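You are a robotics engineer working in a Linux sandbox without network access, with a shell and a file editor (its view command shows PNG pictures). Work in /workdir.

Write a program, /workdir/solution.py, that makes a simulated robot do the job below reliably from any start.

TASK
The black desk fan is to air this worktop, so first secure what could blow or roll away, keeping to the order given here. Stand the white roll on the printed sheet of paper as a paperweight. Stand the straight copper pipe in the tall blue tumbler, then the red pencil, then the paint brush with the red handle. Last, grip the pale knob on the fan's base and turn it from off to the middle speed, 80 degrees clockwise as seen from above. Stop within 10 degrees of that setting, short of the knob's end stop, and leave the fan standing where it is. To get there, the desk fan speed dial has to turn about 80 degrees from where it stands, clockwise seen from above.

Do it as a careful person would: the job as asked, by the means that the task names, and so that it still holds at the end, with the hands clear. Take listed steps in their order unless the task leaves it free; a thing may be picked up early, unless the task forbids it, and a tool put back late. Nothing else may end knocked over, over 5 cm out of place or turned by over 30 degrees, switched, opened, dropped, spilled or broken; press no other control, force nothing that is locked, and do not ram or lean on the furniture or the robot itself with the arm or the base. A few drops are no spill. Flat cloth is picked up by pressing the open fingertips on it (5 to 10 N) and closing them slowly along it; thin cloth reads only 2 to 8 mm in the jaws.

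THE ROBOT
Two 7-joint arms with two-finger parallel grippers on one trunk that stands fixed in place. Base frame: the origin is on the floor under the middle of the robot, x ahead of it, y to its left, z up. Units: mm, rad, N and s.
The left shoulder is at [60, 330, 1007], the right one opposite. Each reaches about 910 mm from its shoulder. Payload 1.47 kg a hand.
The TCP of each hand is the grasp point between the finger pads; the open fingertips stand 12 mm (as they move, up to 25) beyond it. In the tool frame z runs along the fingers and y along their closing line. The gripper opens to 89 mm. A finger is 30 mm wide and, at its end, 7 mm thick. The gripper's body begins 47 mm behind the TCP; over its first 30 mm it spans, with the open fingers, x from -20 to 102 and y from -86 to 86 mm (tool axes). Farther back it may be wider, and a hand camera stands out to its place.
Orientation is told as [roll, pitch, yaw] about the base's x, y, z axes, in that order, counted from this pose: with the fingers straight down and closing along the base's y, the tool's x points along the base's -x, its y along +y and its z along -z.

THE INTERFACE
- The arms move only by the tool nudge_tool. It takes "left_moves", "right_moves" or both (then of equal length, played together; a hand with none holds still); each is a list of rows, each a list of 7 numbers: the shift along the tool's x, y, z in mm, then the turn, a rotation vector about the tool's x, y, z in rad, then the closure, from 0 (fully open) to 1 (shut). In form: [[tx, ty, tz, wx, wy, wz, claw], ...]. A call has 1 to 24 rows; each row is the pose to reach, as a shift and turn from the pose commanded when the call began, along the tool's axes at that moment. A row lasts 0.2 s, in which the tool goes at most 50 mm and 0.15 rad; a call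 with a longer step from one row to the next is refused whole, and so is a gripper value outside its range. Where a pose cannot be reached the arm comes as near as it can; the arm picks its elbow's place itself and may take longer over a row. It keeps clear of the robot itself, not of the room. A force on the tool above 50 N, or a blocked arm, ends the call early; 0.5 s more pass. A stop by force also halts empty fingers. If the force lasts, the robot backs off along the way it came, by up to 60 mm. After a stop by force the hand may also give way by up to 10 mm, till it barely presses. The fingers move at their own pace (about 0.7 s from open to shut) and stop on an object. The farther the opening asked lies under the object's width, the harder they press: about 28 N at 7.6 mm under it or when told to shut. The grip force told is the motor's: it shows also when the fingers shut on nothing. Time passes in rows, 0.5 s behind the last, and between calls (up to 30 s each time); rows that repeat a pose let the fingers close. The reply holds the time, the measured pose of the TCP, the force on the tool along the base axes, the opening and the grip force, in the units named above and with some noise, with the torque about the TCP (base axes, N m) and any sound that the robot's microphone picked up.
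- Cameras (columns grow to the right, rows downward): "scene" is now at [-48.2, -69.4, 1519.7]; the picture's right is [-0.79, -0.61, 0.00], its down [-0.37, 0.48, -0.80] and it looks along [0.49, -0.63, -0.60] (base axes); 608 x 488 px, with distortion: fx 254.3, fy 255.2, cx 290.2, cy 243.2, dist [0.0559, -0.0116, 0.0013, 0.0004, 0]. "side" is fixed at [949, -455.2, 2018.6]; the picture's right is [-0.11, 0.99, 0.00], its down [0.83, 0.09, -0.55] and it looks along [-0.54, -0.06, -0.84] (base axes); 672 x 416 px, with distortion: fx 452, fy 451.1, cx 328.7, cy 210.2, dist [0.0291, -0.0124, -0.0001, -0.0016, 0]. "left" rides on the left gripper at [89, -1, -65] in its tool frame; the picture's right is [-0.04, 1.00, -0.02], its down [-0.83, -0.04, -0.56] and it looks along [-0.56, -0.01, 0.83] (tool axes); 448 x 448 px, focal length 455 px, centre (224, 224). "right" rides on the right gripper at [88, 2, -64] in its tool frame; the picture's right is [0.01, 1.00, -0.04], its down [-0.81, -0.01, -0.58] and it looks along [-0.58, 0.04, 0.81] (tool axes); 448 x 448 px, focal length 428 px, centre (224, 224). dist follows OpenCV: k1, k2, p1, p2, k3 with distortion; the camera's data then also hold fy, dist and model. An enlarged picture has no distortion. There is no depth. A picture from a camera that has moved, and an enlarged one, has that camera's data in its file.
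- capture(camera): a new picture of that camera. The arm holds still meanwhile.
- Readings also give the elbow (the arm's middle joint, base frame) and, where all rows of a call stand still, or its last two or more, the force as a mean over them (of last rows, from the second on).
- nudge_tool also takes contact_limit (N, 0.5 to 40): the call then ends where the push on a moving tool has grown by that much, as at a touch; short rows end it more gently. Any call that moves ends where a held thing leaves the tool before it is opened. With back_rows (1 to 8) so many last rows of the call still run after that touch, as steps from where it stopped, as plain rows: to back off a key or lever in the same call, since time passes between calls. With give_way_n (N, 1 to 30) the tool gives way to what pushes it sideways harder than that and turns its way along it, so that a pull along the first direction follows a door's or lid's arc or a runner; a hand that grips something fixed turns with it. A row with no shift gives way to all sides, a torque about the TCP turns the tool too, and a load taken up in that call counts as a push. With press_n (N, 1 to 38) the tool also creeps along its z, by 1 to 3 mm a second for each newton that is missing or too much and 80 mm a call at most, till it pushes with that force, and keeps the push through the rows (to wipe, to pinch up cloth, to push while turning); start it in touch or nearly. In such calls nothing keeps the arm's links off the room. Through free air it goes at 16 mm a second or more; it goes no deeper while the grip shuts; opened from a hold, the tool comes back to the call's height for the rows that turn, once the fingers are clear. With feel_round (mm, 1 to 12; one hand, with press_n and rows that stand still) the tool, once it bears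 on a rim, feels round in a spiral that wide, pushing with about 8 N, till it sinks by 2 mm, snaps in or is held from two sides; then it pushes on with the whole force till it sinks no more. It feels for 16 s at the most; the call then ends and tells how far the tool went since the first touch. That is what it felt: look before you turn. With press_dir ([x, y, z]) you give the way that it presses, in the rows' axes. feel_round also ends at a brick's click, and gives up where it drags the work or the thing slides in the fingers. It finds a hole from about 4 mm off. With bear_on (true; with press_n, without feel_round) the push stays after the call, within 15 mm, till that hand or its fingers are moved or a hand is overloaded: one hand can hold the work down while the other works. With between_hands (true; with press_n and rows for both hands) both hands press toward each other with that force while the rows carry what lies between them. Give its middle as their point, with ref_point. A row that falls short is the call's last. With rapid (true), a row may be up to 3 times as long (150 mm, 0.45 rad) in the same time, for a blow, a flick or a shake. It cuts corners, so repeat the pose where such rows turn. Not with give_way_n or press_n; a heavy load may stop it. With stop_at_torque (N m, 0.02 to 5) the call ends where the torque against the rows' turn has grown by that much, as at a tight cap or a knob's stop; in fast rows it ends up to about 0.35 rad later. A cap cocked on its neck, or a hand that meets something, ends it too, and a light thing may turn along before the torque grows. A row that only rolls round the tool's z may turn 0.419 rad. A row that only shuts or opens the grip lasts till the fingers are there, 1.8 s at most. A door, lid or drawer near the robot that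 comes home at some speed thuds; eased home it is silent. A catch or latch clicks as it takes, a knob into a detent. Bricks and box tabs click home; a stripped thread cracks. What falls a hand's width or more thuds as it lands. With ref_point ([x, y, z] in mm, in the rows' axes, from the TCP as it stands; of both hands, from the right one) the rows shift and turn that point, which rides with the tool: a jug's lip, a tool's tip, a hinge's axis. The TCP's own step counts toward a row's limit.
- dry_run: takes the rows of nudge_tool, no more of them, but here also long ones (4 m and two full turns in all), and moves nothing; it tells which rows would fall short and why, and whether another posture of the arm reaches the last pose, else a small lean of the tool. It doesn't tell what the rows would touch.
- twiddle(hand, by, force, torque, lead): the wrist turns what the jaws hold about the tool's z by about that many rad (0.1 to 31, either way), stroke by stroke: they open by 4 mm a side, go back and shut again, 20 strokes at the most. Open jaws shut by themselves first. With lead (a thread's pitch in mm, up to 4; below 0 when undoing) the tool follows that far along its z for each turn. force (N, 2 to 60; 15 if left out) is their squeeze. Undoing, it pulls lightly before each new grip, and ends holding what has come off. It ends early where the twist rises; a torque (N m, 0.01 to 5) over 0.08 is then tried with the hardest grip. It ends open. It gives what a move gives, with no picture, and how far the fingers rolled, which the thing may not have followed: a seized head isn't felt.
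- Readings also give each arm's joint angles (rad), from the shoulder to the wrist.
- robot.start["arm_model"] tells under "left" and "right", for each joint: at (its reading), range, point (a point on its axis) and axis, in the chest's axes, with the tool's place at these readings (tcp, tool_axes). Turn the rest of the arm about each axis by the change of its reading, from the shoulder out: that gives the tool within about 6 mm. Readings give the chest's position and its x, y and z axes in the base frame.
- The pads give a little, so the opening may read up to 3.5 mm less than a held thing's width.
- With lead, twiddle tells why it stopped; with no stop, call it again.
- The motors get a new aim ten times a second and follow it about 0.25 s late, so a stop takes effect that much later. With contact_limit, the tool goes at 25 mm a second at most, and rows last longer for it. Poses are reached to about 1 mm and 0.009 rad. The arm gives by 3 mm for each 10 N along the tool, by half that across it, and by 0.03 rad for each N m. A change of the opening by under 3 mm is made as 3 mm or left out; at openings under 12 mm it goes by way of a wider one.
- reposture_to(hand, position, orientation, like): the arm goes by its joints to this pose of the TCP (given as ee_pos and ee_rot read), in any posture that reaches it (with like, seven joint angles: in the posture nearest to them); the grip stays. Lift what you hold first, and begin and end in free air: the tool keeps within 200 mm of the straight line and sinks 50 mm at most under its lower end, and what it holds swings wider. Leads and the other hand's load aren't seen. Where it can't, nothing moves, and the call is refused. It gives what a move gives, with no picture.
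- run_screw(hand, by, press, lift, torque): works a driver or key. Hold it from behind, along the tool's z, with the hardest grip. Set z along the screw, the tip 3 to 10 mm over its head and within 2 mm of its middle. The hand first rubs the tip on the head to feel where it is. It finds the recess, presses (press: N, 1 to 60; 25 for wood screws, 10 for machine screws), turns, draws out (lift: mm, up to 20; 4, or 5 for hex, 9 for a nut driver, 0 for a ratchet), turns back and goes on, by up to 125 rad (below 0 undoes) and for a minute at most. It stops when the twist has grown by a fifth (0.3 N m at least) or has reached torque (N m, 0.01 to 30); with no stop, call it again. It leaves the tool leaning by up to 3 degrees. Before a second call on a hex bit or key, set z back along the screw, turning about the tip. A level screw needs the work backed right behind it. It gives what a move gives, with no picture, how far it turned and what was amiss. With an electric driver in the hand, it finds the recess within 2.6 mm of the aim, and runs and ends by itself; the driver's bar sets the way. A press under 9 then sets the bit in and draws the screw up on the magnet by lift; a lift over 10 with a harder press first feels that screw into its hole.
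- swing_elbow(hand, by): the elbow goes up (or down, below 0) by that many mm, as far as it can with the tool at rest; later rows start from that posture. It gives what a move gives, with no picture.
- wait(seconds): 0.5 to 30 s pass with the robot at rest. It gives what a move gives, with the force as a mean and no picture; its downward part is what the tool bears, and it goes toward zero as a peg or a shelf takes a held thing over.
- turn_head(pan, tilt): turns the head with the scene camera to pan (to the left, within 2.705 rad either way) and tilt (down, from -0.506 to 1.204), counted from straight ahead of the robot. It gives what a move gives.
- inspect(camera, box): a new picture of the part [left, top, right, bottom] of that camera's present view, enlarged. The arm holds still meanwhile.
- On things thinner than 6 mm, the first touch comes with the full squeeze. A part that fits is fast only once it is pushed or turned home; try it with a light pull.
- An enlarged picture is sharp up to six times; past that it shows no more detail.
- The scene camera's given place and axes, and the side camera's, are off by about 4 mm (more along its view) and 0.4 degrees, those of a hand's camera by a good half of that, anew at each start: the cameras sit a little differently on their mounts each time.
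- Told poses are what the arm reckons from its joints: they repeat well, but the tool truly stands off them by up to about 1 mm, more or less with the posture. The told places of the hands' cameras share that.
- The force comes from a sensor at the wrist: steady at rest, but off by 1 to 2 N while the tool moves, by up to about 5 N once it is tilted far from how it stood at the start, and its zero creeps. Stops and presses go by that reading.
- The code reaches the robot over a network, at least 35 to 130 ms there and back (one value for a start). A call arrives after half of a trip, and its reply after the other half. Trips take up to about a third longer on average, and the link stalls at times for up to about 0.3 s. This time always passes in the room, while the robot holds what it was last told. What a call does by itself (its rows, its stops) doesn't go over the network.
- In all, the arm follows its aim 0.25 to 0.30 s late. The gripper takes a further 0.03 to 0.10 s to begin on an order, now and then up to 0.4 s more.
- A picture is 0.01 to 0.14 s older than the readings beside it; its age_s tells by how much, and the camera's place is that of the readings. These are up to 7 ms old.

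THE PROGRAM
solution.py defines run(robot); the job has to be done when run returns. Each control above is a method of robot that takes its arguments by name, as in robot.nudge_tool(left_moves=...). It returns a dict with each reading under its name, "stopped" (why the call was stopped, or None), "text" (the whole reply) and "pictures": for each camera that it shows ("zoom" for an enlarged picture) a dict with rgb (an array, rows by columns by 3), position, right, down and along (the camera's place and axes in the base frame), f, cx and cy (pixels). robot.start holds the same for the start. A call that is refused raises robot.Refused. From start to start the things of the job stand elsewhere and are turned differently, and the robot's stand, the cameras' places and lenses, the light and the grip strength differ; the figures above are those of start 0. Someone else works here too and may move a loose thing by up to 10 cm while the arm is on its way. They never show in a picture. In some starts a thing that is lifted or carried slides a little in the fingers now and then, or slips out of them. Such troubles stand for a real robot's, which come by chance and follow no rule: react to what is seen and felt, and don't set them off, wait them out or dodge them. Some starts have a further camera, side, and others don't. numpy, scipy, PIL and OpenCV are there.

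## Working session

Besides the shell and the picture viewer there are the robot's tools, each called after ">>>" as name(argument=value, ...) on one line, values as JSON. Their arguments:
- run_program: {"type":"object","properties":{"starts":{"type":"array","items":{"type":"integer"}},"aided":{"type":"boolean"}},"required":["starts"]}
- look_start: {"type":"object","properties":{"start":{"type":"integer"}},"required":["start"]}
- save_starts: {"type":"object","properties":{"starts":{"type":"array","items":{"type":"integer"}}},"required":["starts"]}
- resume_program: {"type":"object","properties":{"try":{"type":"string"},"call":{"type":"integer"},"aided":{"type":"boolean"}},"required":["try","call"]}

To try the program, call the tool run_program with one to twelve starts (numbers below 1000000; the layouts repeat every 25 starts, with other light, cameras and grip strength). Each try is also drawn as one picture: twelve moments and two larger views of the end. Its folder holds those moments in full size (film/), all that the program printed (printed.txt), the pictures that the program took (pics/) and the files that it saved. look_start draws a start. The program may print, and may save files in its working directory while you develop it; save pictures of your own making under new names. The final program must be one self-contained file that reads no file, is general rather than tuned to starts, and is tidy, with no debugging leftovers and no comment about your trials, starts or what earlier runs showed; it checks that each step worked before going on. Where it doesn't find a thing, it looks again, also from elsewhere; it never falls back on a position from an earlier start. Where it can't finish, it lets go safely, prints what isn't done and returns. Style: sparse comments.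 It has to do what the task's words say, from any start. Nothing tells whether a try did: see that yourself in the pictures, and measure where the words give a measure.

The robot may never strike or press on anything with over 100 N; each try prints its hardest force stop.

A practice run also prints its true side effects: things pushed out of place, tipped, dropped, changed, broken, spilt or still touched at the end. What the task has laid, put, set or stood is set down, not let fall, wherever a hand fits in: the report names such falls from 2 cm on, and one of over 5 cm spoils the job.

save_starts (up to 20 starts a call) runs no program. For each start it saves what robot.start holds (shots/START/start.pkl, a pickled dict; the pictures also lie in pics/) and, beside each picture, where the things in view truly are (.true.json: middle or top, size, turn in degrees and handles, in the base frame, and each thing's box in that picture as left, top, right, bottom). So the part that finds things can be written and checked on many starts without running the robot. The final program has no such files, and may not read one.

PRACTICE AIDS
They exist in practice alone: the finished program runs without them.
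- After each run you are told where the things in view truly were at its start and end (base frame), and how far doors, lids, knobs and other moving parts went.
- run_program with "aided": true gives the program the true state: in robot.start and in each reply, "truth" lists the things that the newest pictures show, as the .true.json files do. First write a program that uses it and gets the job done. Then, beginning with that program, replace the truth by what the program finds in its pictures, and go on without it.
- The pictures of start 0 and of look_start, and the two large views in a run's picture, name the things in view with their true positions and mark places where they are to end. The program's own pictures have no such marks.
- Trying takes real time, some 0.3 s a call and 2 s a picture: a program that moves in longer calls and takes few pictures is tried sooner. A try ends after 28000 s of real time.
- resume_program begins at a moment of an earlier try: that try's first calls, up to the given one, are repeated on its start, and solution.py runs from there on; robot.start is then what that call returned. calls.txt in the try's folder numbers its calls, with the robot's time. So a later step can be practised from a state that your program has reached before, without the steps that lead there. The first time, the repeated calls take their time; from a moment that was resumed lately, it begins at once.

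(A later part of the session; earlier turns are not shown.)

```bash
cd /workdir && cat dev/build.sh && ls runs 2>/dev/null | tail -5; ls
```

```text
#!/bin/bash
cd /workdir; out=${OUT:-solution.py}; : > $out; first=1
for f in src/*.py "$@"; do [ $first = 1 ] || printf '\n\n' >> $out; first=0; cat $f >> $out; done
cp $out dev/sol.py 2>/dev/null; python3 -m py_compile $out
039_start452
039_start453
039_start454
039_start455
039_start456
__pycache__
dev
pics
runs
shots
solution.py
src
start0
```

```bash
cd /workdir && cat dev/tr.sh && dev/tr.sh 039 2>&1 | cut -c1-220 | head -80
```

```text
#!/bin/bash
cd /workdir/runs; for d in $1*; do echo "## $d pics $(grep -c PIC $d/log.txt) wide $(grep -c ' wide ' $d/log.txt) relay $(grep -c RELAY $d/log.txt) differ $(grep '== differ' $d/log.txt | cut -d' ' -f3 | tr '\n' ' ') tshare $(grep '== share tumbler' $d/log.txt | cut -d' ' -f4 | tr '\n' ' ')"; grep -n 'TROUBLE\|Error\|NOWAY' $d/log.txt | cut -c1-150; done
## 039_start444 pics 58 wide 0 relay 2 differ 0.95 0.54 1.35  tshare 0.99 1.0 1.0 
## 039_start445 pics 57 wide 0 relay 0 differ 1.25 0.54 0.84  tshare 1.0 1.0 1.0 
233:TROUBLE Trouble the jaws did not close on the pencil as they should 
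338:TROUBLE Trouble the brush is no longer where it was seen 
## 039_start446 pics 49 wide 0 relay 0 differ 1.1 0.44 0.52  tshare 1.0 1.0 1.0 
## 039_start448 pics 49 wide 0 relay 0 differ 0.9 0.56 0.86  tshare 0.96 1.0 1.0 
## 039_start449 pics 52 wide 0 relay 0 differ 0.86 0.53 0.64  tshare 1.0 1.0 1.0 
## 039_start450 pics 53 wide 0 relay 1 differ 0.86 0.77 1.22  tshare 0.99 0.99 1.0 
234:TROUBLE Trouble the arm was stopped: stopped (right hand): the held thing left the tool; the commanded pose is now the measured one 
315:TROUBLE Trouble the arm was stopped: stopped (right hand): the held thing left the tool; the commanded pose is now the measured one 
## 039_start451 pics 53 wide 0 relay 0 differ 0.87 0.44 0.47  tshare 1.0 1.0 1.0 
249:TROUBLE Trouble the jaws did not close on the pencil as they should 
## 039_start452 pics 57 wide 0 relay 1 differ 0.63 0.42 0.76  tshare 0.99 1.0 1.0 
308:TROUBLE Trouble the brush is no longer where it was seen 
## 039_start453 pics 48 wide 0 relay 0 differ 1.19 0.53 0.51  tshare 1.0 0.97 1.0 
127:   NOWAY the arm took another posture than planned
## 039_start454 pics 55 wide 0 relay 0 differ 1.08 0.5 0.69  tshare 0.99 1.0 1.0 
142:TROUBLE Trouble the roll slipped out of the fingers 
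171:TROUBLE Trouble the roll slipped out of the fingers 
## 039_start455 pics 49 wide 0 relay 0 differ 1.35 0.65 0.87  tshare 1.0 1.0 1.0 
239:TROUBLE Trouble the jaws did not close on the pencil as they should 
## 039_start456 pics 50 wide 0 relay 0 differ 0.93 0.74 0.92  tshare 1.0 0.99 1.0 
141:TROUBLE Trouble the roll is no longer where it was seen 
```

```bash
cd /workdir && wc -l src/*.py && cat src/a_geometry.py src/b_body.py src/c_world.py
```

```text
  128 src/a_geometry.py
  106 src/b_body.py
  181 src/c_world.py
  375 src/d_motion.py
   28 src/e_stereo.py
  311 src/f_vision.py
  246 src/g_plan.py
  181 src/h_look.py
  274 src/i_job.py
 1830 total
"""Weigh the sheet down, stand pipe, pencil and brush in the tumbler, then set the fan's knob.

Lengths are in mm, angles in rad; poses are 4 x 4 matrices in the base frame.
"""
from contextlib import contextmanager, suppress
from dataclasses import dataclass, replace
from functools import partial
from itertools import product

import cv2
import numpy as np
from scipy import ndimage
from scipy.optimize import least_squares
from scipy.spatial.transform import Rotation

SIDES = ("left", "right")
FULL_GAP = 89.0
UP = np.array([0.0, 0.0, 1.0])
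FINGERS_DOWN = np.diag([-1.0, 1.0, -1.0])
rad = np.radians


class Trouble(Exception):
    """A step did not work out."""


class NoWay(Trouble):
    """An arm cannot get where it should."""


class Missing(Trouble):
    """A thing was not found."""


class Refusal(Trouble):
    """The robot refused a call."""


# ---------------------------------------------------------------- geometry

def norm(v):
    return np.linalg.norm(v, axis=-1)


def unit(v):
    v = np.asarray(v, float)
    return v / np.maximum(norm(v), 1e-12)[..., None]


def turn(vector):
    return Rotation.from_rotvec(vector).as_matrix()


def turn_vector(matrix):
    return Rotation.from_matrix(matrix).as_rotvec()


def heading(angle):
    return np.stack([np.cos(angle), np.sin(angle), np.zeros_like(angle, float)], -1)


def bearing(v):
    return np.arctan2(v[..., 1], v[..., 0])


def wrapped(angle, period=2 * np.pi):
    return (angle + period / 2) % period - period / 2


def pose_of(position, axes=np.eye(3)):
    pose = np.eye(4)
    pose[:3, :3], pose[:3, 3] = axes, position
    return pose


def apply(pose, points):
    return np.asarray(points, float) @ pose[:3, :3].T + pose[:3, 3]


def shifted(pose, by):
    return pose_of(by) @ pose


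def turned_about(pose, point, vector):
    axes = turn(vector)
    return pose_of(point - axes @ point, axes) @ pose


def angle_between(a, b):
    return norm(turn_vector(b[:3, :3] @ a[:3, :3].T))


def between(a, b, steps):
    twist = turn_vector(b[:3, :3] @ a[:3, :3].T)
    return [pose_of(a[:3, 3] + (b[:3, 3] - a[:3, 3]) * k, turn(twist * k) @ a[:3, :3])
            for k in np.arange(1, steps + 1) / steps]


def tool_axes(azimuth, tilt, camera_up=False):
    """The fingers lean by tilt from straight down toward azimuth and close on a level line."""
    axes = turn(UP * azimuth) @ turn([0, -tilt, 0]) @ FINGERS_DOWN
    return axes @ np.diag([-1.0, -1.0, 1.0]) if camera_up else axes


def camera_pose(eye, target, roll=0.0):
    along = unit(target - eye)
    right = unit(np.cross(along, UP))
    return pose_of(eye, np.c_[right, np.cross(along, right), along] @ turn(UP * roll))


def roll_pitch_yaw(axes):
    turned = axes @ FINGERS_DOWN
    yaw = bearing(turned[:, 0])
    rest = turn(-UP * yaw) @ turned
    return [float(np.arctan2(-rest[1, 2], rest[1, 1])), float(np.arctan2(-rest[2, 0], rest[0, 0])), float(yaw)]


def knuckle_angle(gap):
    return np.arcsin((gap / 2 - 9) / 55)


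def tip_length(gap):
    return 55 * np.cos(knuckle_angle(gap)) - 30


def box_distance(*outside):
    """Signed distance to a box, from how far a point lies outside it along each axis."""
    return np.sqrt(sum(np.maximum(d, 0) ** 2 for d in outside)) + np.minimum(np.maximum.reduce(outside), 0)
# ---------------------------------------------------------------- the robot's body

# Balls (link, x, y, z, radius) round the upright right arm, from its shoulder; the left is its mirror image.
ARM_BALLS = np.array([
    [0, 0, 0, -160, 58], [0, 0, 0, -80, 56], [0, 0, 0, 0, 62],
    [1, 0, 80, 0, 58], [1, 0, 82, 60, 56], [1, 0, 75, 115, 56], [1, 0, 0, 110, 56], [1, 0, 0, 170, 52],
    [2, 10, 0, 225, 52], [2, 52, 25, 293, 54], [2, 52, -25, 293, 52],
    [3, 52, -75, 293, 52], [3, 15, -80, 338, 48], [3, -25, -70, 385, 52], [3, -25, 0, 385, 52], [3, -25, 0, 440, 48],
    [4, -25, 0, 490, 48], [4, -25, -45, 540, 42], [4, -25, -68, 590, 40], [4, -25, -62, 635, 45],
    [5, -25, 20, 635, 49], [5, -25, -20, 635, 45], [5, -65, 0, 630, 48], [5, -101, 0, 628, 48], [5, -101, 0, 675, 44],
], float)
TRUNK_BALLS = np.array([[-105, 0, z, 50] for z in range(800, 1450, 70)] + [[-105, 0, 1540, 135]], float)
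ELBOW_BALLS = range(8, 20)
FINGER_BALLS = 16


def hand_balls(gap, camera):
    """Balls (x, y, z, radius) round the hand in the tool frame; those of the fingers come last."""
    half, tip, angle = gap / 2, tip_length(gap), knuckle_angle(gap) + 0.455
    middle = [[0, 0, -170, 44], [-40, 0, -114, 22], [-40, 0, -97, 22], [60, 0, -112, 14],
              [*apply(camera, [0, 0, -16]), 21]]
    paired = [[0, 45, -168, 14], [0, 12, -140, 40], [0, 22, -105, 36], [0, 28, -72, 29],
              [0, 35 + 47 * np.sin(angle), -91 + 47 * np.cos(angle), 12],
              [0, half + 26, tip - 63, 12], [0, half + 11, tip - 48, 11],
              [0, half + 7, tip - 32, 9], [0, half + 7, tip - 18, 9]]
    paired += [[x, half + 3.5, tip - back, 4] for x in (-12, 12) for back in (4, 20, 37)]
    return np.array(middle + [[x, s * y, z, r] for x, y, z, r in paired for s in (-1, 1)])


def ball_gaps(a, a_radii, b, b_radii):
    squares = (a ** 2).sum(-1)[..., None] + (b ** 2).sum(-1)[..., None, :] - 2 * a @ np.swapaxes(b, -1, -2)
    return (np.sqrt(np.maximum(squares, 0)) - a_radii[:, None] - b_radii).min((-1, -2))


class Chain:
    """The kinematics of one arm, for many postures at once."""

    def __init__(self, start, side):
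        model = start["arm_model"][side]
        chest = pose_of(start["chest position"], np.array(start["chest axes"]).T)
        self.low, self.high = np.array(model["range"]).T
        self.points = apply(chest, model["point"])
        self.axes = unit(np.array(model["axis"]) @ chest[:3, :3].T)
        upright = self.links(-np.array([model["at"]]))[0]
        self.tool = upright[6] @ chest @ pose_of(model["tcp"], turn(turn_vector(np.array(model["tool_axes"]).T)))
        self.points = np.array([apply(link, p) for link, p in zip(upright, self.points)])
        self.axes = np.array([link[:3, :3] @ a for link, a in zip(upright, self.axes)])
        self.shoulder = self.points[1]
        self.sense = np.sign(self.axes[0, 2])

    def links(self, q):
        links = np.zeros((len(q), 7, 4, 4))
        axes = turn((q[:, :, None] * self.axes).reshape(-1, 3)).reshape(-1, 7, 3, 3)
        links[..., :3, :3], links[..., 3, 3] = axes, 1
        links[..., :3, 3] = self.points - (axes @ self.points[:, :, None])[..., 0]
        for j in range(1, 7):
            links[:, j] = links[:, j - 1] @ links[:, j]
        return links

    def pose(self, q):
        poses = self.links(np.atleast_2d(q))[:, 6] @ self.tool
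        return poses[0] if np.ndim(q) == 1 else poses

    def balls(self, q, on_tool):
        links = self.links(q)
        upright = np.r_[ARM_BALLS[:, 1:4] * [1, self.sense, 1] + self.shoulder, apply(self.tool, on_tool[:, :3])]
        owner = np.r_[ARM_BALLS[:, 0], np.full(len(on_tool), 6)]
        parts = [upright[owner == j] @ links[:, j, :3, :3].transpose(0, 2, 1) + links[:, j, None, :3, 3]
                 for j in range(7)]
        return np.concatenate(parts, 1), np.r_[ARM_BALLS[:, 4], on_tool[:, 3]]

    def step(self, q, goals):
        links = self.links(q)
        tool = links[:, 6] @ self.tool
        axes = (links[..., :3, :3] @ self.axes[:, :, None])[..., 0]
        points = (links[..., :3, :3] @ self.points[:, :, None])[..., 0] + links[..., :3, 3]
        rates = np.concatenate([np.cross(axes, tool[:, None, :3, 3] - points) / 300, axes], 2)
        miss = np.c_[(goals[:, :3, 3] - tool[:, :3, 3]) / 300,
                     turn_vector(goals[:, :3, :3] @ tool[:, :3, :3].transpose(0, 2, 1))]
        change = (rates @ np.linalg.solve(rates.transpose(0, 2, 1) @ rates + 4e-4 * np.eye(6), miss[..., None]))[..., 0]
        change /= np.maximum(1, np.abs(change).max(1, keepdims=True) / 0.5)
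        return np.clip(q + change, self.low + 0.04, self.high - 0.04), norm(miss) * 300

    def solve(self, q, goals, rounds=30):
        """Postures near q that reach the goals, and which of them do."""
        q, miss = np.array(q, float), np.full(len(q), np.inf)
        goals = np.broadcast_to(goals, (len(q), 4, 4))
        for _ in range(rounds):
            todo = miss > 0.3
            if not todo.any():
                break
            q[todo], miss[todo] = self.step(q[todo], goals[todo])
        return q, miss < 1.0

    def guesses(self, goals, rng):
        wrist = goals[:, :3, 3] - 240 * goals[:, :3, 2] - self.shoulder
        q = rng.uniform([-0.5, 0, -0.9, 0.9, -2.8, -0.8, -2.8], [0.5, 1.1, 0.9, 1.9, 2.8, 1.6, 2.8], (len(goals), 7))
        cramped = norm(wrist[:, :2]) < 250
        q[cramped, :4] = rng.uniform([-2.5, -1.2, -2.5, 1.8], [2.5, 1.6, 2.5, 2.9], (cramped.sum(), 4))
        q[:, 0] = wrapped(q[:, 0] + self.sense * bearing(wrist))
        return q

    def strain(self, q):
        """A cost for nearing a joint's limit or full stretch."""
        spare = np.minimum(q - self.low, self.high - q)
        return (np.maximum(0, 1 - spare / 0.35) ** 2).sum(-1) * 2 + np.maximum(0, 1 - (q[..., 3] - 0.5) / 0.35) ** 2
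# ---------------------------------------------------------------- what is known of the worktop

ROUND = ("roll", "tumbler")
RODS = ("pipe", "pencil", "brush")
USUAL_SIZE = {"roll": [71, 71, 96], "sheet": [208, 147, 0.5], "tumbler": [73, 73, 180],
              "pipe": [120, 14, 14], "pencil": [126, 13, 7], "brush": [220, 51, 17]}
TUMBLER_WALL = 3.5
KNOB_SHARE = 0.081
BY_TRUNK = 270.0


@dataclass
class Thing:
    """Its frame lies on the worktop under its middle, x along its length. The fan's lies under the knob."""
    name: str
    pose: np.ndarray
    size: np.ndarray

    @property
    def foot(self):
        return self.pose[:3, 3]

    @property
    def middle(self):
        return apply(self.pose, [0, 0, self.size[2] / 2])

    @property
    def yaw(self):
        return bearing(self.pose[:3, 0])

    @property
    def upright(self):
        return self.pose[2, 2] > 0.9

    def at(self, foot, yaw):
        return replace(self, pose=pose_of(foot, turn(UP * yaw)))

    def corners(self):
        if self.name in ROUND:
            ring = heading(np.linspace(0, 2 * np.pi, 40, endpoint=False)) / 2
        else:
            ring = np.array([[-1, -1, 0], [1, -1, 0], [1, 1, 0], [-1, 1, 0]]) / 2
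        return apply(self.pose, np.r_[ring, ring + UP] * self.size)

    def footprint(self):
        return apply(self.pose, [[x, y, 0] for x, y in product(np.linspace(-0.5, 0.5, 7), (-0.4, 0.4))] * self.size)

    def balls(self):
        """Balls round it as a load. Those of the roll also cover where it would hang if it slid down."""
        length, width, height = self.size
        if self.name in ROUND:
            centres = np.array(list(product((-0.2, 0.2), (-0.2, 0.2), (-0.2, 0.15, 0.5, 0.8)))) * self.size
            radii = np.full(len(centres), height / 4)
        else:
            radii = np.linspace(width / 2, height * 0.7, 8)
            centres = [[x, 0, height / 2] for x in np.linspace(radii[0] / 2 - length / 2, length / 2 - 6, 8)]
        return np.c_[apply(self.pose, centres), radii]

    def distance(self, points):
        x, y, z = np.moveaxis((points - self.foot) @ self.pose[:3, :3], -1, 0)
        length, width, height = self.size
        if self.name == "fan":
            return fan_distance(x / height, y / height, z / height) * height
        if self.name == "knob":
            return box_distance(np.hypot(x, y) - 1.1 * width, z - height)
        if self.name == "tumbler":
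            return box_distance(np.abs(np.hypot(x, y) - (width - TUMBLER_WALL) / 2) - TUMBLER_WALL / 2, z - height)
        if self.name == "roll":
            return box_distance(np.hypot(x, y) - width / 2, np.abs(z - height / 2) - height / 2)
        return box_distance(np.abs(x) - length / 2, np.abs(y) - width / 2, z - height)


def fan_distance(x, y, z):
    """Distance to base, column, motor and guard in units of the fan's height; the fan faces along x."""
    off_axis = np.hypot(y, z - 0.665)
    return np.minimum.reduce([
        box_distance(np.hypot(x + 0.16, y) - 0.26, z - 0.04),
        box_distance(np.hypot(x + 0.15, y) - 0.055, z - 0.6),
        box_distance(off_axis - 0.15, np.abs(x + 0.3) - 0.15),
        box_distance(off_axis - 0.335, np.abs(x + 0.07) - 0.02),
        box_distance(off_axis - 0.215, np.abs(x + 0.07)) - 0.11])


def knob_of(fan):
    """The knob's frame lies on its pedestal, x along its ridge."""
    width = KNOB_SHARE * fan.size[2]
    return Thing("knob", shifted(fan.pose, 1.13 * width * UP), width * np.array([1, 1, 0.81]))


class Worktop:
    """A grid over robot and worktop: what is charted, the worktop's extent, where it is bare, and what stands on it."""
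    CELL = 10.0

    def __init__(self, level, points, plain, is_charted):
        self.origin = np.r_[np.minimum(points[:, :2].min(0), [-250, -650]) - 150, level]
        shape = tuple(self.cells(np.maximum(points.max(0), 650))[:2].astype(int) + 15)
        cells, flat = np.round(self.cells(points)).astype(int), np.abs(points[:, 2] - level) < 30

        def count(chosen):
            index = np.ravel_multi_index(cells[chosen, :2].T, shape)
            return np.bincount(index, minlength=np.prod(shape)).reshape(shape)

        heights = np.zeros(shape)
        np.maximum.at(heights, tuple(cells[:, :2].T), points[:, 2] - level)
        heights = ndimage.grey_opening(heights, 3)
        self.heights = heights * (heights > 50)
        self.seen = ndimage.binary_opening(ndimage.binary_closing(count(flat) > 0), iterations=2)
        self.littered = count(flat & ~plain) > 0.3 * count(flat)
        extent = ndimage.binary_fill_holes(ndimage.binary_closing(self.seen | (self.heights > 0), iterations=6))
        self.inland = (ndimage.distance_transform_edt(extent) - ndimage.distance_transform_edt(~extent)) * self.CELL
        self.points = np.dstack([*np.indices(shape), np.zeros(shape)]) * self.CELL + self.origin
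        charted = ndimage.binary_closing(is_charted(self.points), iterations=5)
        self.charted = ndimage.distance_transform_edt(charted) * self.CELL
        self.free = self.bare = None
        self.discount([])

    def cells(self, points):
        return (points - self.origin) / self.CELL

    def discount(self, things):
        """Take out what belongs to things that have a model of their own."""
        for thing in things:
            self.littered[thing.distance(self.points) < 25] = False
            if thing.name == "fan":
                self.heights[thing.distance(self.points + self.heights[..., None] * UP) < 60] = 0
            elif thing.name in ROUND:
                self.heights[(thing.distance(self.points) < 35) & (self.heights < thing.size[2] + 50)] = 0
        empty = (np.arange(50) * self.CELL > self.heights[..., None]) | (self.heights[..., None] == 0)
        self.free = (ndimage.distance_transform_edt(empty) - 0.5) * self.CELL
        self.bare = ndimage.distance_transform_edt(self.seen & ~self.littered & (self.heights == 0)) * self.CELL

    def sample(self, grid, points, beyond=0.0):
        cells = np.moveaxis(self.cells(np.atleast_2d(points)), -1, 0)[:grid.ndim]
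        return ndimage.map_coordinates(grid, cells, float, order=1, cval=beyond).reshape(points.shape[:-1])


class World:
    def __init__(self, shoulders):
        self.shoulders = shoulders
        self.level = None
        self.things = {}
        self.leads = {}
        self.doubted = []
        self.worktop = None

    @contextmanager
    def keeping_off(self, thing, growth):
        self.things["berth"] = Thing("block", thing.pose, thing.size + growth)
        try:
            yield
        finally:
            del self.things["berth"]

    def reach(self, points):
        return np.minimum(*[norm(points - shoulder) for shoulder in self.shoulders])

    def by_trunk(self, points):
        """How far each point lies within the space round the trunk that is taken to be free."""
        x, y, _ = self.shoulders[0]
        return BY_TRUNK - np.hypot(points[..., 0] - x, np.maximum(np.abs(points[..., 1]) - abs(y), 0))

    def charted(self, points):
        """How far each point lies within the charted area."""
        return self.worktop.sample(self.worktop.charted, points)

    def inland(self, points):
        """How far each point lies within the worktop's edge."""
        return self.worktop.sample(self.worktop.inland, points, -500.0)

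    def distance(self, points, skip=()):
        distances = [thing.distance(points) for name, thing in self.things.items() if name not in (*skip, "sheet")]
        return np.minimum.reduce(distances + [self.worktop.sample(self.worktop.free, points, 500.0)])

    def spare(self, points, skip=()):
        """How much bare worktop there is round each point."""
        distances = [thing.distance(points) for name, thing in self.things.items() if name not in skip]
        return np.minimum.reduce(distances + [self.worktop.sample(self.worktop.bare, points)])

    def spots(self, radius, skip=()):
        points = self.worktop.points.reshape(-1, 3) * [1, 1, 0] + self.level * UP
        return points[self.spare(points, skip) > radius]
```

```bash
cd /workdir && cat src/d_motion.py src/e_stereo.py
```

```text
# ---------------------------------------------------------------- moving an arm

PARKED = np.array([0, -0.35, 0, 0.6, 0, 1.2, 0])
JOINT_WEIGHTS = np.array([1, 1, 0.7, 0.7, 0.4, 0.4, 0.2])
# Clearances go in fives: links from the room, hand from things, hand over the worktop, arm from itself, from the rest.
AMPLE_ROOM = np.array([100.0, 30, 2, 6, 30])
TRAVEL_ROOM = np.array([45.0, 25, 25, 5, 25])
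LINK_MARGIN = 14.0
UNSEEN_TOP = 1440.0
UNCHARTED_HEIGHT = 250.0
TOUCH = 4.0
EMPTY_GAP = 4.0


class Picture:
    def __init__(self, data):
        self.rgb, self.f = np.asarray(data["rgb"], np.uint8), data["f"]
        self.eye = np.asarray(data["position"], float)
        self.axes = turn(turn_vector(np.c_[data["right"], data["down"], data["along"]]))
        self.lens = np.array([[self.f, 0, data["cx"] - 0.5], [0, self.f, data["cy"] - 0.5], [0, 0, 1]])
        self.shape = self.rgb.shape[:2]
        self.hidden = np.zeros(self.shape, np.uint8)
        self.grey = None

    def pixels(self):
        return np.indices(self.shape)[::-1].reshape(2, -1).T

    def depth(self, points):
        return (points - self.eye) @ self.axes[:, 2]

    def project(self, points):
        seen = (points - self.eye) @ self.axes @ self.lens.T
        return seen[..., :2] / np.maximum(seen[..., 2:], 1)

    def shows(self, points, border=0):
        pixels = self.project(points)
        inside = (pixels >= border) & (pixels < np.array(self.shape[::-1]) - 1 - border)
        return inside.all(-1) & (self.depth(points) > 20)

    def rays(self, pixels):
        return np.c_[pixels, np.ones(len(pixels))] @ np.linalg.inv(self.lens).T @ self.axes.T

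    def on_level(self, pixels, level):
        rays = self.rays(pixels)
        return self.eye + rays * (level - self.eye[2]) / np.minimum(rays[:, 2:], -1e-3)

    def cover(self, points):
        hull = cv2.convexHull(np.round(self.project(points) * 8).astype(np.int32))
        return cv2.fillConvexPoly(np.zeros(self.shape, np.uint8), hull, 1, shift=3)

    def hide(self, centres, radii):
        shell = unit([d for d in product((-1, 0, 1), repeat=3) if any(d)])
        for centre, radius in zip(centres, radii):
            if self.depth(centre) > radius + 25:
                self.hidden |= self.cover(centre + shell * radius * 1.15)

    def balance(self, world):
        """Take the worktop's grey from this picture, if enough of it shows."""
        points = self.on_level(self.pixels()[::97], world.level)
        sights = self.eye + np.linspace(0, 1, 40)[:, None, None] * (points - self.eye)
        bare = (world.spare(points) > 5) & (world.distance(sights).min(0) > 10) & (self.hidden.ravel()[::97] == 0)
        if bare.mean() > 0.06:
            self.grey = np.median(self.rgb.reshape(-1, 3)[::97][bare], 0).astype(np.float32) + 0.1
        return bare.mean() > 0.06


class Body:
    def __init__(self, robot):
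        self.robot, self.readings, self.rng = robot, dict(robot.start), np.random.default_rng(0)
        chains = [Chain(robot.start, side) for side in SIDES]
        self.world = World([chain.shoulder for chain in chains])
        self.arms = [Arm(self, side, chain) for side, chain in zip(SIDES, chains)]
        self.wariness = 1.0

    def call(self, control, **arguments):
        try:
            reply = getattr(self.robot, control)(**arguments)
        except self.robot.Refused as refusal:
            raise Refusal(f"{control} was refused: {refusal}") from None
        self.readings.update(reply)
        return reply

    def approach(self, ways, gap, skip=(), extras=0.0):
        """Bring an arm to the last pose of the cheapest way; returns the arm and that way's index."""
        options = []
        for arm, own in ways.items():
            costs, postures = arm.track(own, gap, skip)
            options += [(cost, arm, k, postures[k]) for k, cost in enumerate(costs + extras) if np.isfinite(cost)]
        for _, arm, k, posture in sorted(options, key=lambda option: option[0])[:9:4]:
            with suppress(NoWay):
                arm.go(posture, gap)
                return arm, k
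        raise NoWay("no arm gets there")


def joint_distance(a, b):
    return norm((a - b) * JOINT_WEIGHTS)


class Router:
    """Joins two postures by straight ways of the joints. A load stays low and over the worktop, within the leeway."""

    def __init__(self, arm, goal, leeway, caution):
        self.arm, self.world, self.ends = arm, arm.world, np.array([arm.q, goal])
        room = self.room(self.ends)
        self.end_room, self.midway_room = np.minimum(room - 1.5, 0.7 * caution * room), caution * TRAVEL_ROOM
        self.most_stray = self.strays(self.ends).max(0) + leeway

    def room(self, q):
        return self.arm.room(q, self.arm.gap, self.arm.load, other_q=None)

    def strays(self, q):
        """For each posture, how far the load is toward the worktop's edge and up."""
        if not self.arm.load:
            return np.zeros((len(q), 2))
        middle = (self.arm.chain.pose(q) @ np.r_[self.arm.load.middle, 1])[:, :3]
        return np.maximum(np.c_[-self.world.inland(middle), middle[:, 2] - self.world.level], [-90, 0])

    def fits(self, q):
        """Away from the way's ends, more clearance is wanted."""
        wanted = (self.end_room + 0.6 * self.midway_room * joint_distance(q[:, None], self.ends)[..., None]).min(1)
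        roomy = self.room(q) >= np.minimum(wanted, self.midway_room)
        return roomy.all(1) & (self.strays(q) <= self.most_stray).all(1)

    def clear(self, a, b):
        q = np.linspace(a, b, int(np.abs(a - b).max() / 0.035) + 2)
        return self.fits(q[::6]).all() and self.fits(q).all()

    def extend(self, paths, via):
        for k in sorted({0, np.argmin([joint_distance(path[-1], via) for path in paths])}):
            if self.clear(paths[k][-1], via):
                paths.append(paths[k] + [via])
                return True
        return False

    def shorten(self, path):
        if len(path) == 1:
            return []
        k = next(k for k in reversed(range(len(path))) if k == 1 or self.clear(path[0], path[k]))
        return [path[k]] + self.shorten(path[k:])

    def vias(self):
        """Postures to try: those by which the arm came, then random ones."""
        chain, rng = self.arm.chain, self.arm.rng
        yield from reversed(self.arm.trail)
        for spread in (0.15, 0.3, 0.6, 0.2, 1.0, 0.4):
            vias = rng.dirichlet([0.7, 0.7, 2 * spread], 300) @ [*self.ends, PARKED] + rng.normal(0, spread, (300, 7))
            vias = np.clip(vias, chain.low + 0.15, chain.high - 0.15)
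            vias = vias[self.fits(vias) & (vias[:, 3] > 0.55)]
            yield from vias[np.argsort(joint_distance(vias[:, None], self.ends).sum(1))][:80]

    def route(self):
        start, goal = self.ends
        if self.clear(start, goal):
            return [goal]
        out, back = [[start]], [[goal]]
        for via in self.vias():
            if self.extend(out, via) & self.extend(back, via):
                return self.shorten(out[-1] + back[-1][-2::-1])
        return []


class Arm:
    def __init__(self, body, side, chain):
        self.body, self.world, self.rng, self.side, self.chain = body, body.world, body.rng, side, chain
        picture = Picture(body.readings["pictures"][side])
        self.camera = np.linalg.inv(self.pose) @ pose_of(picture.eye, picture.axes)
        self.frame = picture.shape
        self.mount_error = None
        self.grey = np.full(3, 85, np.float32)
        self.closure = 0.0
        self.load = None
        self.trail = []

    def reading(self, name):
        return np.array(self.body.readings[f"{self.side}_{name}"], float)

    @property
    def q(self):
        return self.reading("joint angles")

    @property
    def gap(self):
        return float(self.reading("finger_gap"))

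    @property
    def pose(self):
        axes = Rotation.from_euler("xyz", self.reading("ee_rot")).as_matrix() @ FINGERS_DOWN
        return pose_of(self.reading("ee_pos"), axes)

    @property
    def other(self):
        return next(arm for arm in self.body.arms if arm is not self)

    def balls(self, q=None):
        centres, radii = self.chain.balls(np.atleast_2d(self.q if q is None else q), hand_balls(self.gap, self.camera))
        return centres[0], radii

    def room(self, q, gap, load=None, skip=(), other_q=PARKED):
        """For each posture, the five clearances beyond the safety margins. The hand may touch the skipped things."""
        hand = hand_balls(gap, self.camera)
        centres, radii = self.chain.balls(q, hand if load is None else np.r_[hand, load.balls()])
        links, padded, margin = len(ARM_BALLS), radii.copy(), LINK_MARGIN * (1 + self.body.wariness) / 2
        padded[:links] += margin
        padded[links:links + len(hand) - FINGER_BALLS] += 4
        if self.world.level is None:
            over = beside = np.maximum(centres[..., 2] - UNSEEN_TOP, self.world.by_trunk(centres)) - padded
        else:
            over = centres[..., 2] - self.world.level - padded + 2
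            beside = np.c_[self.world.distance(centres[:, :links]),
                           self.world.distance(centres[:, links:], skip)] - padded
            beside[:, ELBOW_BALLS] -= margin
            uncharted = np.maximum(over - UNCHARTED_HEIGHT * self.body.wariness, self.world.charted(centres) - radii)
            beside = np.minimum(beside, uncharted)

        def gaps(a, b):
            return ball_gaps(centres[:, a], radii[a], centres[:, b], radii[b])

        rest = np.r_[np.column_stack(self.other.balls(other_q)), TRUNK_BALLS]
        return np.c_[np.minimum(beside[:, 3:links].min(1), over[:, 7:links].min(1)),
                     beside[:, links:].min(1),
                     over[:, links:].min(1),
                     np.minimum(gaps(slice(18, None), slice(0, 8)), gaps(slice(links, None), slice(8, 17))) - 5,
                     ball_gaps(centres, radii, rest[:, :3], rest[:, 3]) - 15]

    def track(self, ways, gap, skip=(), tries=10):
        """For each series of tool poses: its cost (inf if it can't be followed) and the posture at its last pose."""
        ways = np.asarray(ways)
        costs, postures = np.full(len(ways), np.inf), np.zeros((len(ways), 7))
        wrists = ways[:, 0, :3, 3] - 247 * ways[:, 0, :3, 2]
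        index = np.repeat(np.flatnonzero(norm(wrists - self.chain.shoulder) < 722), tries)
        q = self.chain.guesses(ways[index, 0], self.rng)
        q[::tries] = self.q
        room, strain = np.ones(len(q)), np.zeros(len(q))
        for k in range(ways.shape[1]):
            onward, reached = self.chain.solve(q, ways[index, k], 8 if k else 30)
            stride = np.abs(onward - q).max(1) * (k > 0)
            good = reached & (stride < 0.6)
            if not good.any():
                return costs, postures
            room[good] = np.minimum(room[good], (self.room(onward[good], gap, None, skip) / AMPLE_ROOM).min(1))
            strain = np.maximum(strain, self.chain.strain(onward) + 3 * stride ** 2)
            index, q, room, strain = [each[good & (room >= 0)] for each in (index, onward, room, strain)]
        efforts = strain + 2 * (1 - room) ** 3 + 0.15 * joint_distance(q, self.q)
        for k in np.argsort(-efforts):
            costs[index[k]], postures[index[k]] = efforts[k], q[k]
        return costs, postures

    def reposture(self, goal, splits=3):
        pose = self.chain.pose(goal)
        try:
            reply = self.body.call("reposture_to", hand=self.side, position=pose[:3, 3].tolist(),
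                                   orientation=roll_pitch_yaw(pose[:3, :3]), like=goal.tolist())
        except Refusal:
            if not splits:
                raise NoWay("the arm finds no way") from None
            for leg in ((self.q + goal) / 2, goal):
                self.reposture(leg, splits - 1)
            return
        if reply["stopped"]:
            raise Trouble(f"the arm was stopped: {reply['stopped']}")
        if norm(self.balls()[0] - self.balls(goal)[0]).max() > 45:
            raise NoWay("the arm took another posture than planned")

    def swing(self, goal):
        """Go straight by the joints. The arm may stray within a leg, so legs are short where there is little room."""
        q = np.linspace(self.q, goal, 101)[1:]
        room = self.room(q, self.gap, self.load)[:, :2].min(1)
        legs = np.cumsum(joint_distance(self.q, q[0]) / np.interp(room, [0, 100], [0.1, 0.35]))
        for k in np.searchsorted(legs, np.linspace(0, legs[-1], int(legs[-1]) + 2)[1:]):
            self.reposture(q[k])

    def travel(self, goal):
        for leeway, caution in [(45, 1), (150, 0.8)] * bool(self.load) + [(np.inf, 1), (np.inf, 0.75), (np.inf, 0.5)]:
            route = Router(self, goal, leeway, caution).route()
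            self.trail = (self.trail + route)[-30:]
            for q in route:
                self.swing(q)
            if route:
                return
        raise NoWay("no clear way for the arm")

    def park(self):
        if norm(self.pose[:3, 3] - self.chain.pose(PARKED)[:3, 3]) > 20:
            self.travel(PARKED)

    def go(self, goal, gap):
        self.other.park()
        if not self.load and abs(self.gap - gap) > 3:
            self.jaws(gap)
        self.travel(goal)

    def rise(self):
        """Draw the arm up over its shoulder before anything has been seen."""
        raised = PARKED.copy()
        raised[0], raised[6] = self.chain.sense * bearing(self.pose[:3, 3] - self.chain.shoulder), 0.8 * self.q[6]
        self.swing(raised)
        self.swing(PARKED)

    def follow(self, poses, **options):
        """Pass through the poses, one row each; tells why the arm stopped early."""
        for first in range(0, len(poses), 24):
            part = np.array(poses[first:first + 24])
            rows = [[*map(float, step[:3, 3]), *map(float, turn_vector(step[:3, :3])), self.closure]
                    for step in np.linalg.inv(self.pose) @ part]
            stopped = self.body.call("nudge_tool", **{f"{self.side}_moves": rows}, **options)["stopped"]
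            if stopped or norm(self.pose[:3, 3] - part[-1, :3, 3]) > 8:
                return stopped or "it fell short"
        return None

    def line(self, *goals, pace=25.0, **options):
        poses = [self.pose]
        for goal in goals:
            steps = max(norm((goal - poses[-1])[:3, 3]) / pace, angle_between(poses[-1], goal) / 0.1)
            poses += between(poses[-1], goal, int(steps) + 1)
        return self.follow(poses[1:], **options)

    def move(self, *goals, **options):
        stopped = self.line(*goals, **options)
        if stopped:
            raise Trouble(f"the hand was stopped: {stopped}")

    def feel(self, *goals, pace=5.0):
        return self.line(*goals, pace=pace, contact_limit=TOUCH)

    def lower(self, goal, doubt):
        """Sink till something is touched, slowly near the goal; tells how far over it the hand stopped."""
        if not self.feel(shifted(goal, doubt * UP)):
            self.feel(shifted(goal, -doubt * UP), pace=1.2)
        return self.pose[2, 3] - goal[2, 3]

    @contextmanager
    def leaving_by(self, *poses):
        try:
            yield
        finally:
            self.line(*poses, pace=15)

    def jaws(self, gap):
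        self.closure = float(np.clip(1 - gap / FULL_GAP, 0, 1))
        self.body.call("nudge_tool", **{f"{self.side}_moves": [[0, 0, 0, 0, 0, 0, self.closure]] * 3})

    def forget_load(self):
        """The load is gone from the hand: expect it on the worktop below."""
        thing, self.load = replace(self.load, pose=self.pose @ self.load.pose), None
        self.world.things[thing.name] = thing.at([*thing.middle[:2], self.world.level], thing.yaw)

    def check_load(self):
        if self.gap < EMPTY_GAP:
            raise Trouble(f"the {self.load.name} slipped out of the fingers")

    def picture(self, zoom=1):
        if zoom == 1:
            data = self.body.call("capture", camera=self.side)["pictures"][self.side]
        else:
            box = [int(size * (1 + sign / zoom) / 2) for sign in (-1, 1) for size in self.frame[::-1]]
            data = self.body.call("inspect", camera=self.side, box=box)["pictures"]["zoom"]
        picture = Picture(data)
        if self.mount_error is not None:
            picture.eye = picture.eye + picture.axes[:, :2] @ self.mount_error
        for arm in self.body.arms:
            picture.hide(*arm.balls())
        picture.hide(TRUNK_BALLS[:, :3], TRUNK_BALLS[:, 3])
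        finger = np.array(list(product((-18, 18), (-1.5, 9), (2.5, -40)))) + [0, self.gap / 2, tip_length(self.gap)]
        for sign in (-1, 1):
            picture.hidden |= picture.cover(apply(self.pose, finger * [1, sign, 1]))
        if self.load:
            picture.hidden |= picture.cover(apply(self.pose, self.load.corners()))
        picture.grey = self.grey
        if self.world.worktop and picture.balance(self.world):
            self.grey = picture.grey
        return picture

    def aim(self, camera):
        return camera @ np.linalg.inv(self.camera)
# ---------------------------------------------------------------- depth from pairs of pictures

def stereo_depth(a, b, nearest=190.0):
    x = unit(b.eye - a.eye)
    y = unit(np.cross(a.axes[:, 2], x))
    axes, f = np.c_[x, y, np.cross(x, y)], a.f
    span = int(f * norm(b.eye - a.eye) / nearest) // 16 * 16 + 16
    rays = a.rays(a.pixels()) @ axes
    flat = f * rays[:, :2] / rays[:, 2:]
    centre = [span, 0] - flat.min(0)
    lens = np.array([[f, 0, centre[0]], [0, f, centre[1]], [0, 0, 1]])
    size = tuple(int(v) + 2 for v in flat.max(0) + centre)
    warps = [lens @ axes.T @ p.axes @ np.linalg.inv(p.lens) for p in (a, b)]
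    pair = [cv2.warpPerspective(cv2.GaussianBlur(p.rgb, (0, 0), 0.7), warp, size) for p, warp in zip((a, b), warps)]
    matcher = cv2.StereoSGBM_create(0, span, 5, P1=300, P2=2400, disp12MaxDiff=1, preFilterCap=63, uniquenessRatio=8,
                                    speckleWindowSize=40, speckleRange=1, mode=cv2.STEREO_SGBM_MODE_HH)
    columns, rows = np.round(flat + centre).astype(int).T
    disparity = matcher.compute(*pair)[rows, columns] / 16
    return f * norm(b.eye - a.eye) / np.where(disparity > 1, disparity, np.nan) / rays[:, 2]


def cloud_of(pictures):
    """The points on which both other pictures agree with the middle one, and their colours."""
    before, middle, after = pictures
    first, second = stereo_depth(middle, before), stereo_depth(middle, after)
    good = (np.abs(first - second) < 0.025 * first) & (middle.hidden.ravel() == 0)
    points = middle.eye + middle.rays(middle.pixels()) * (first + second)[:, None] / 2
    return points[good], middle.rgb.reshape(-1, 3)[good]
```

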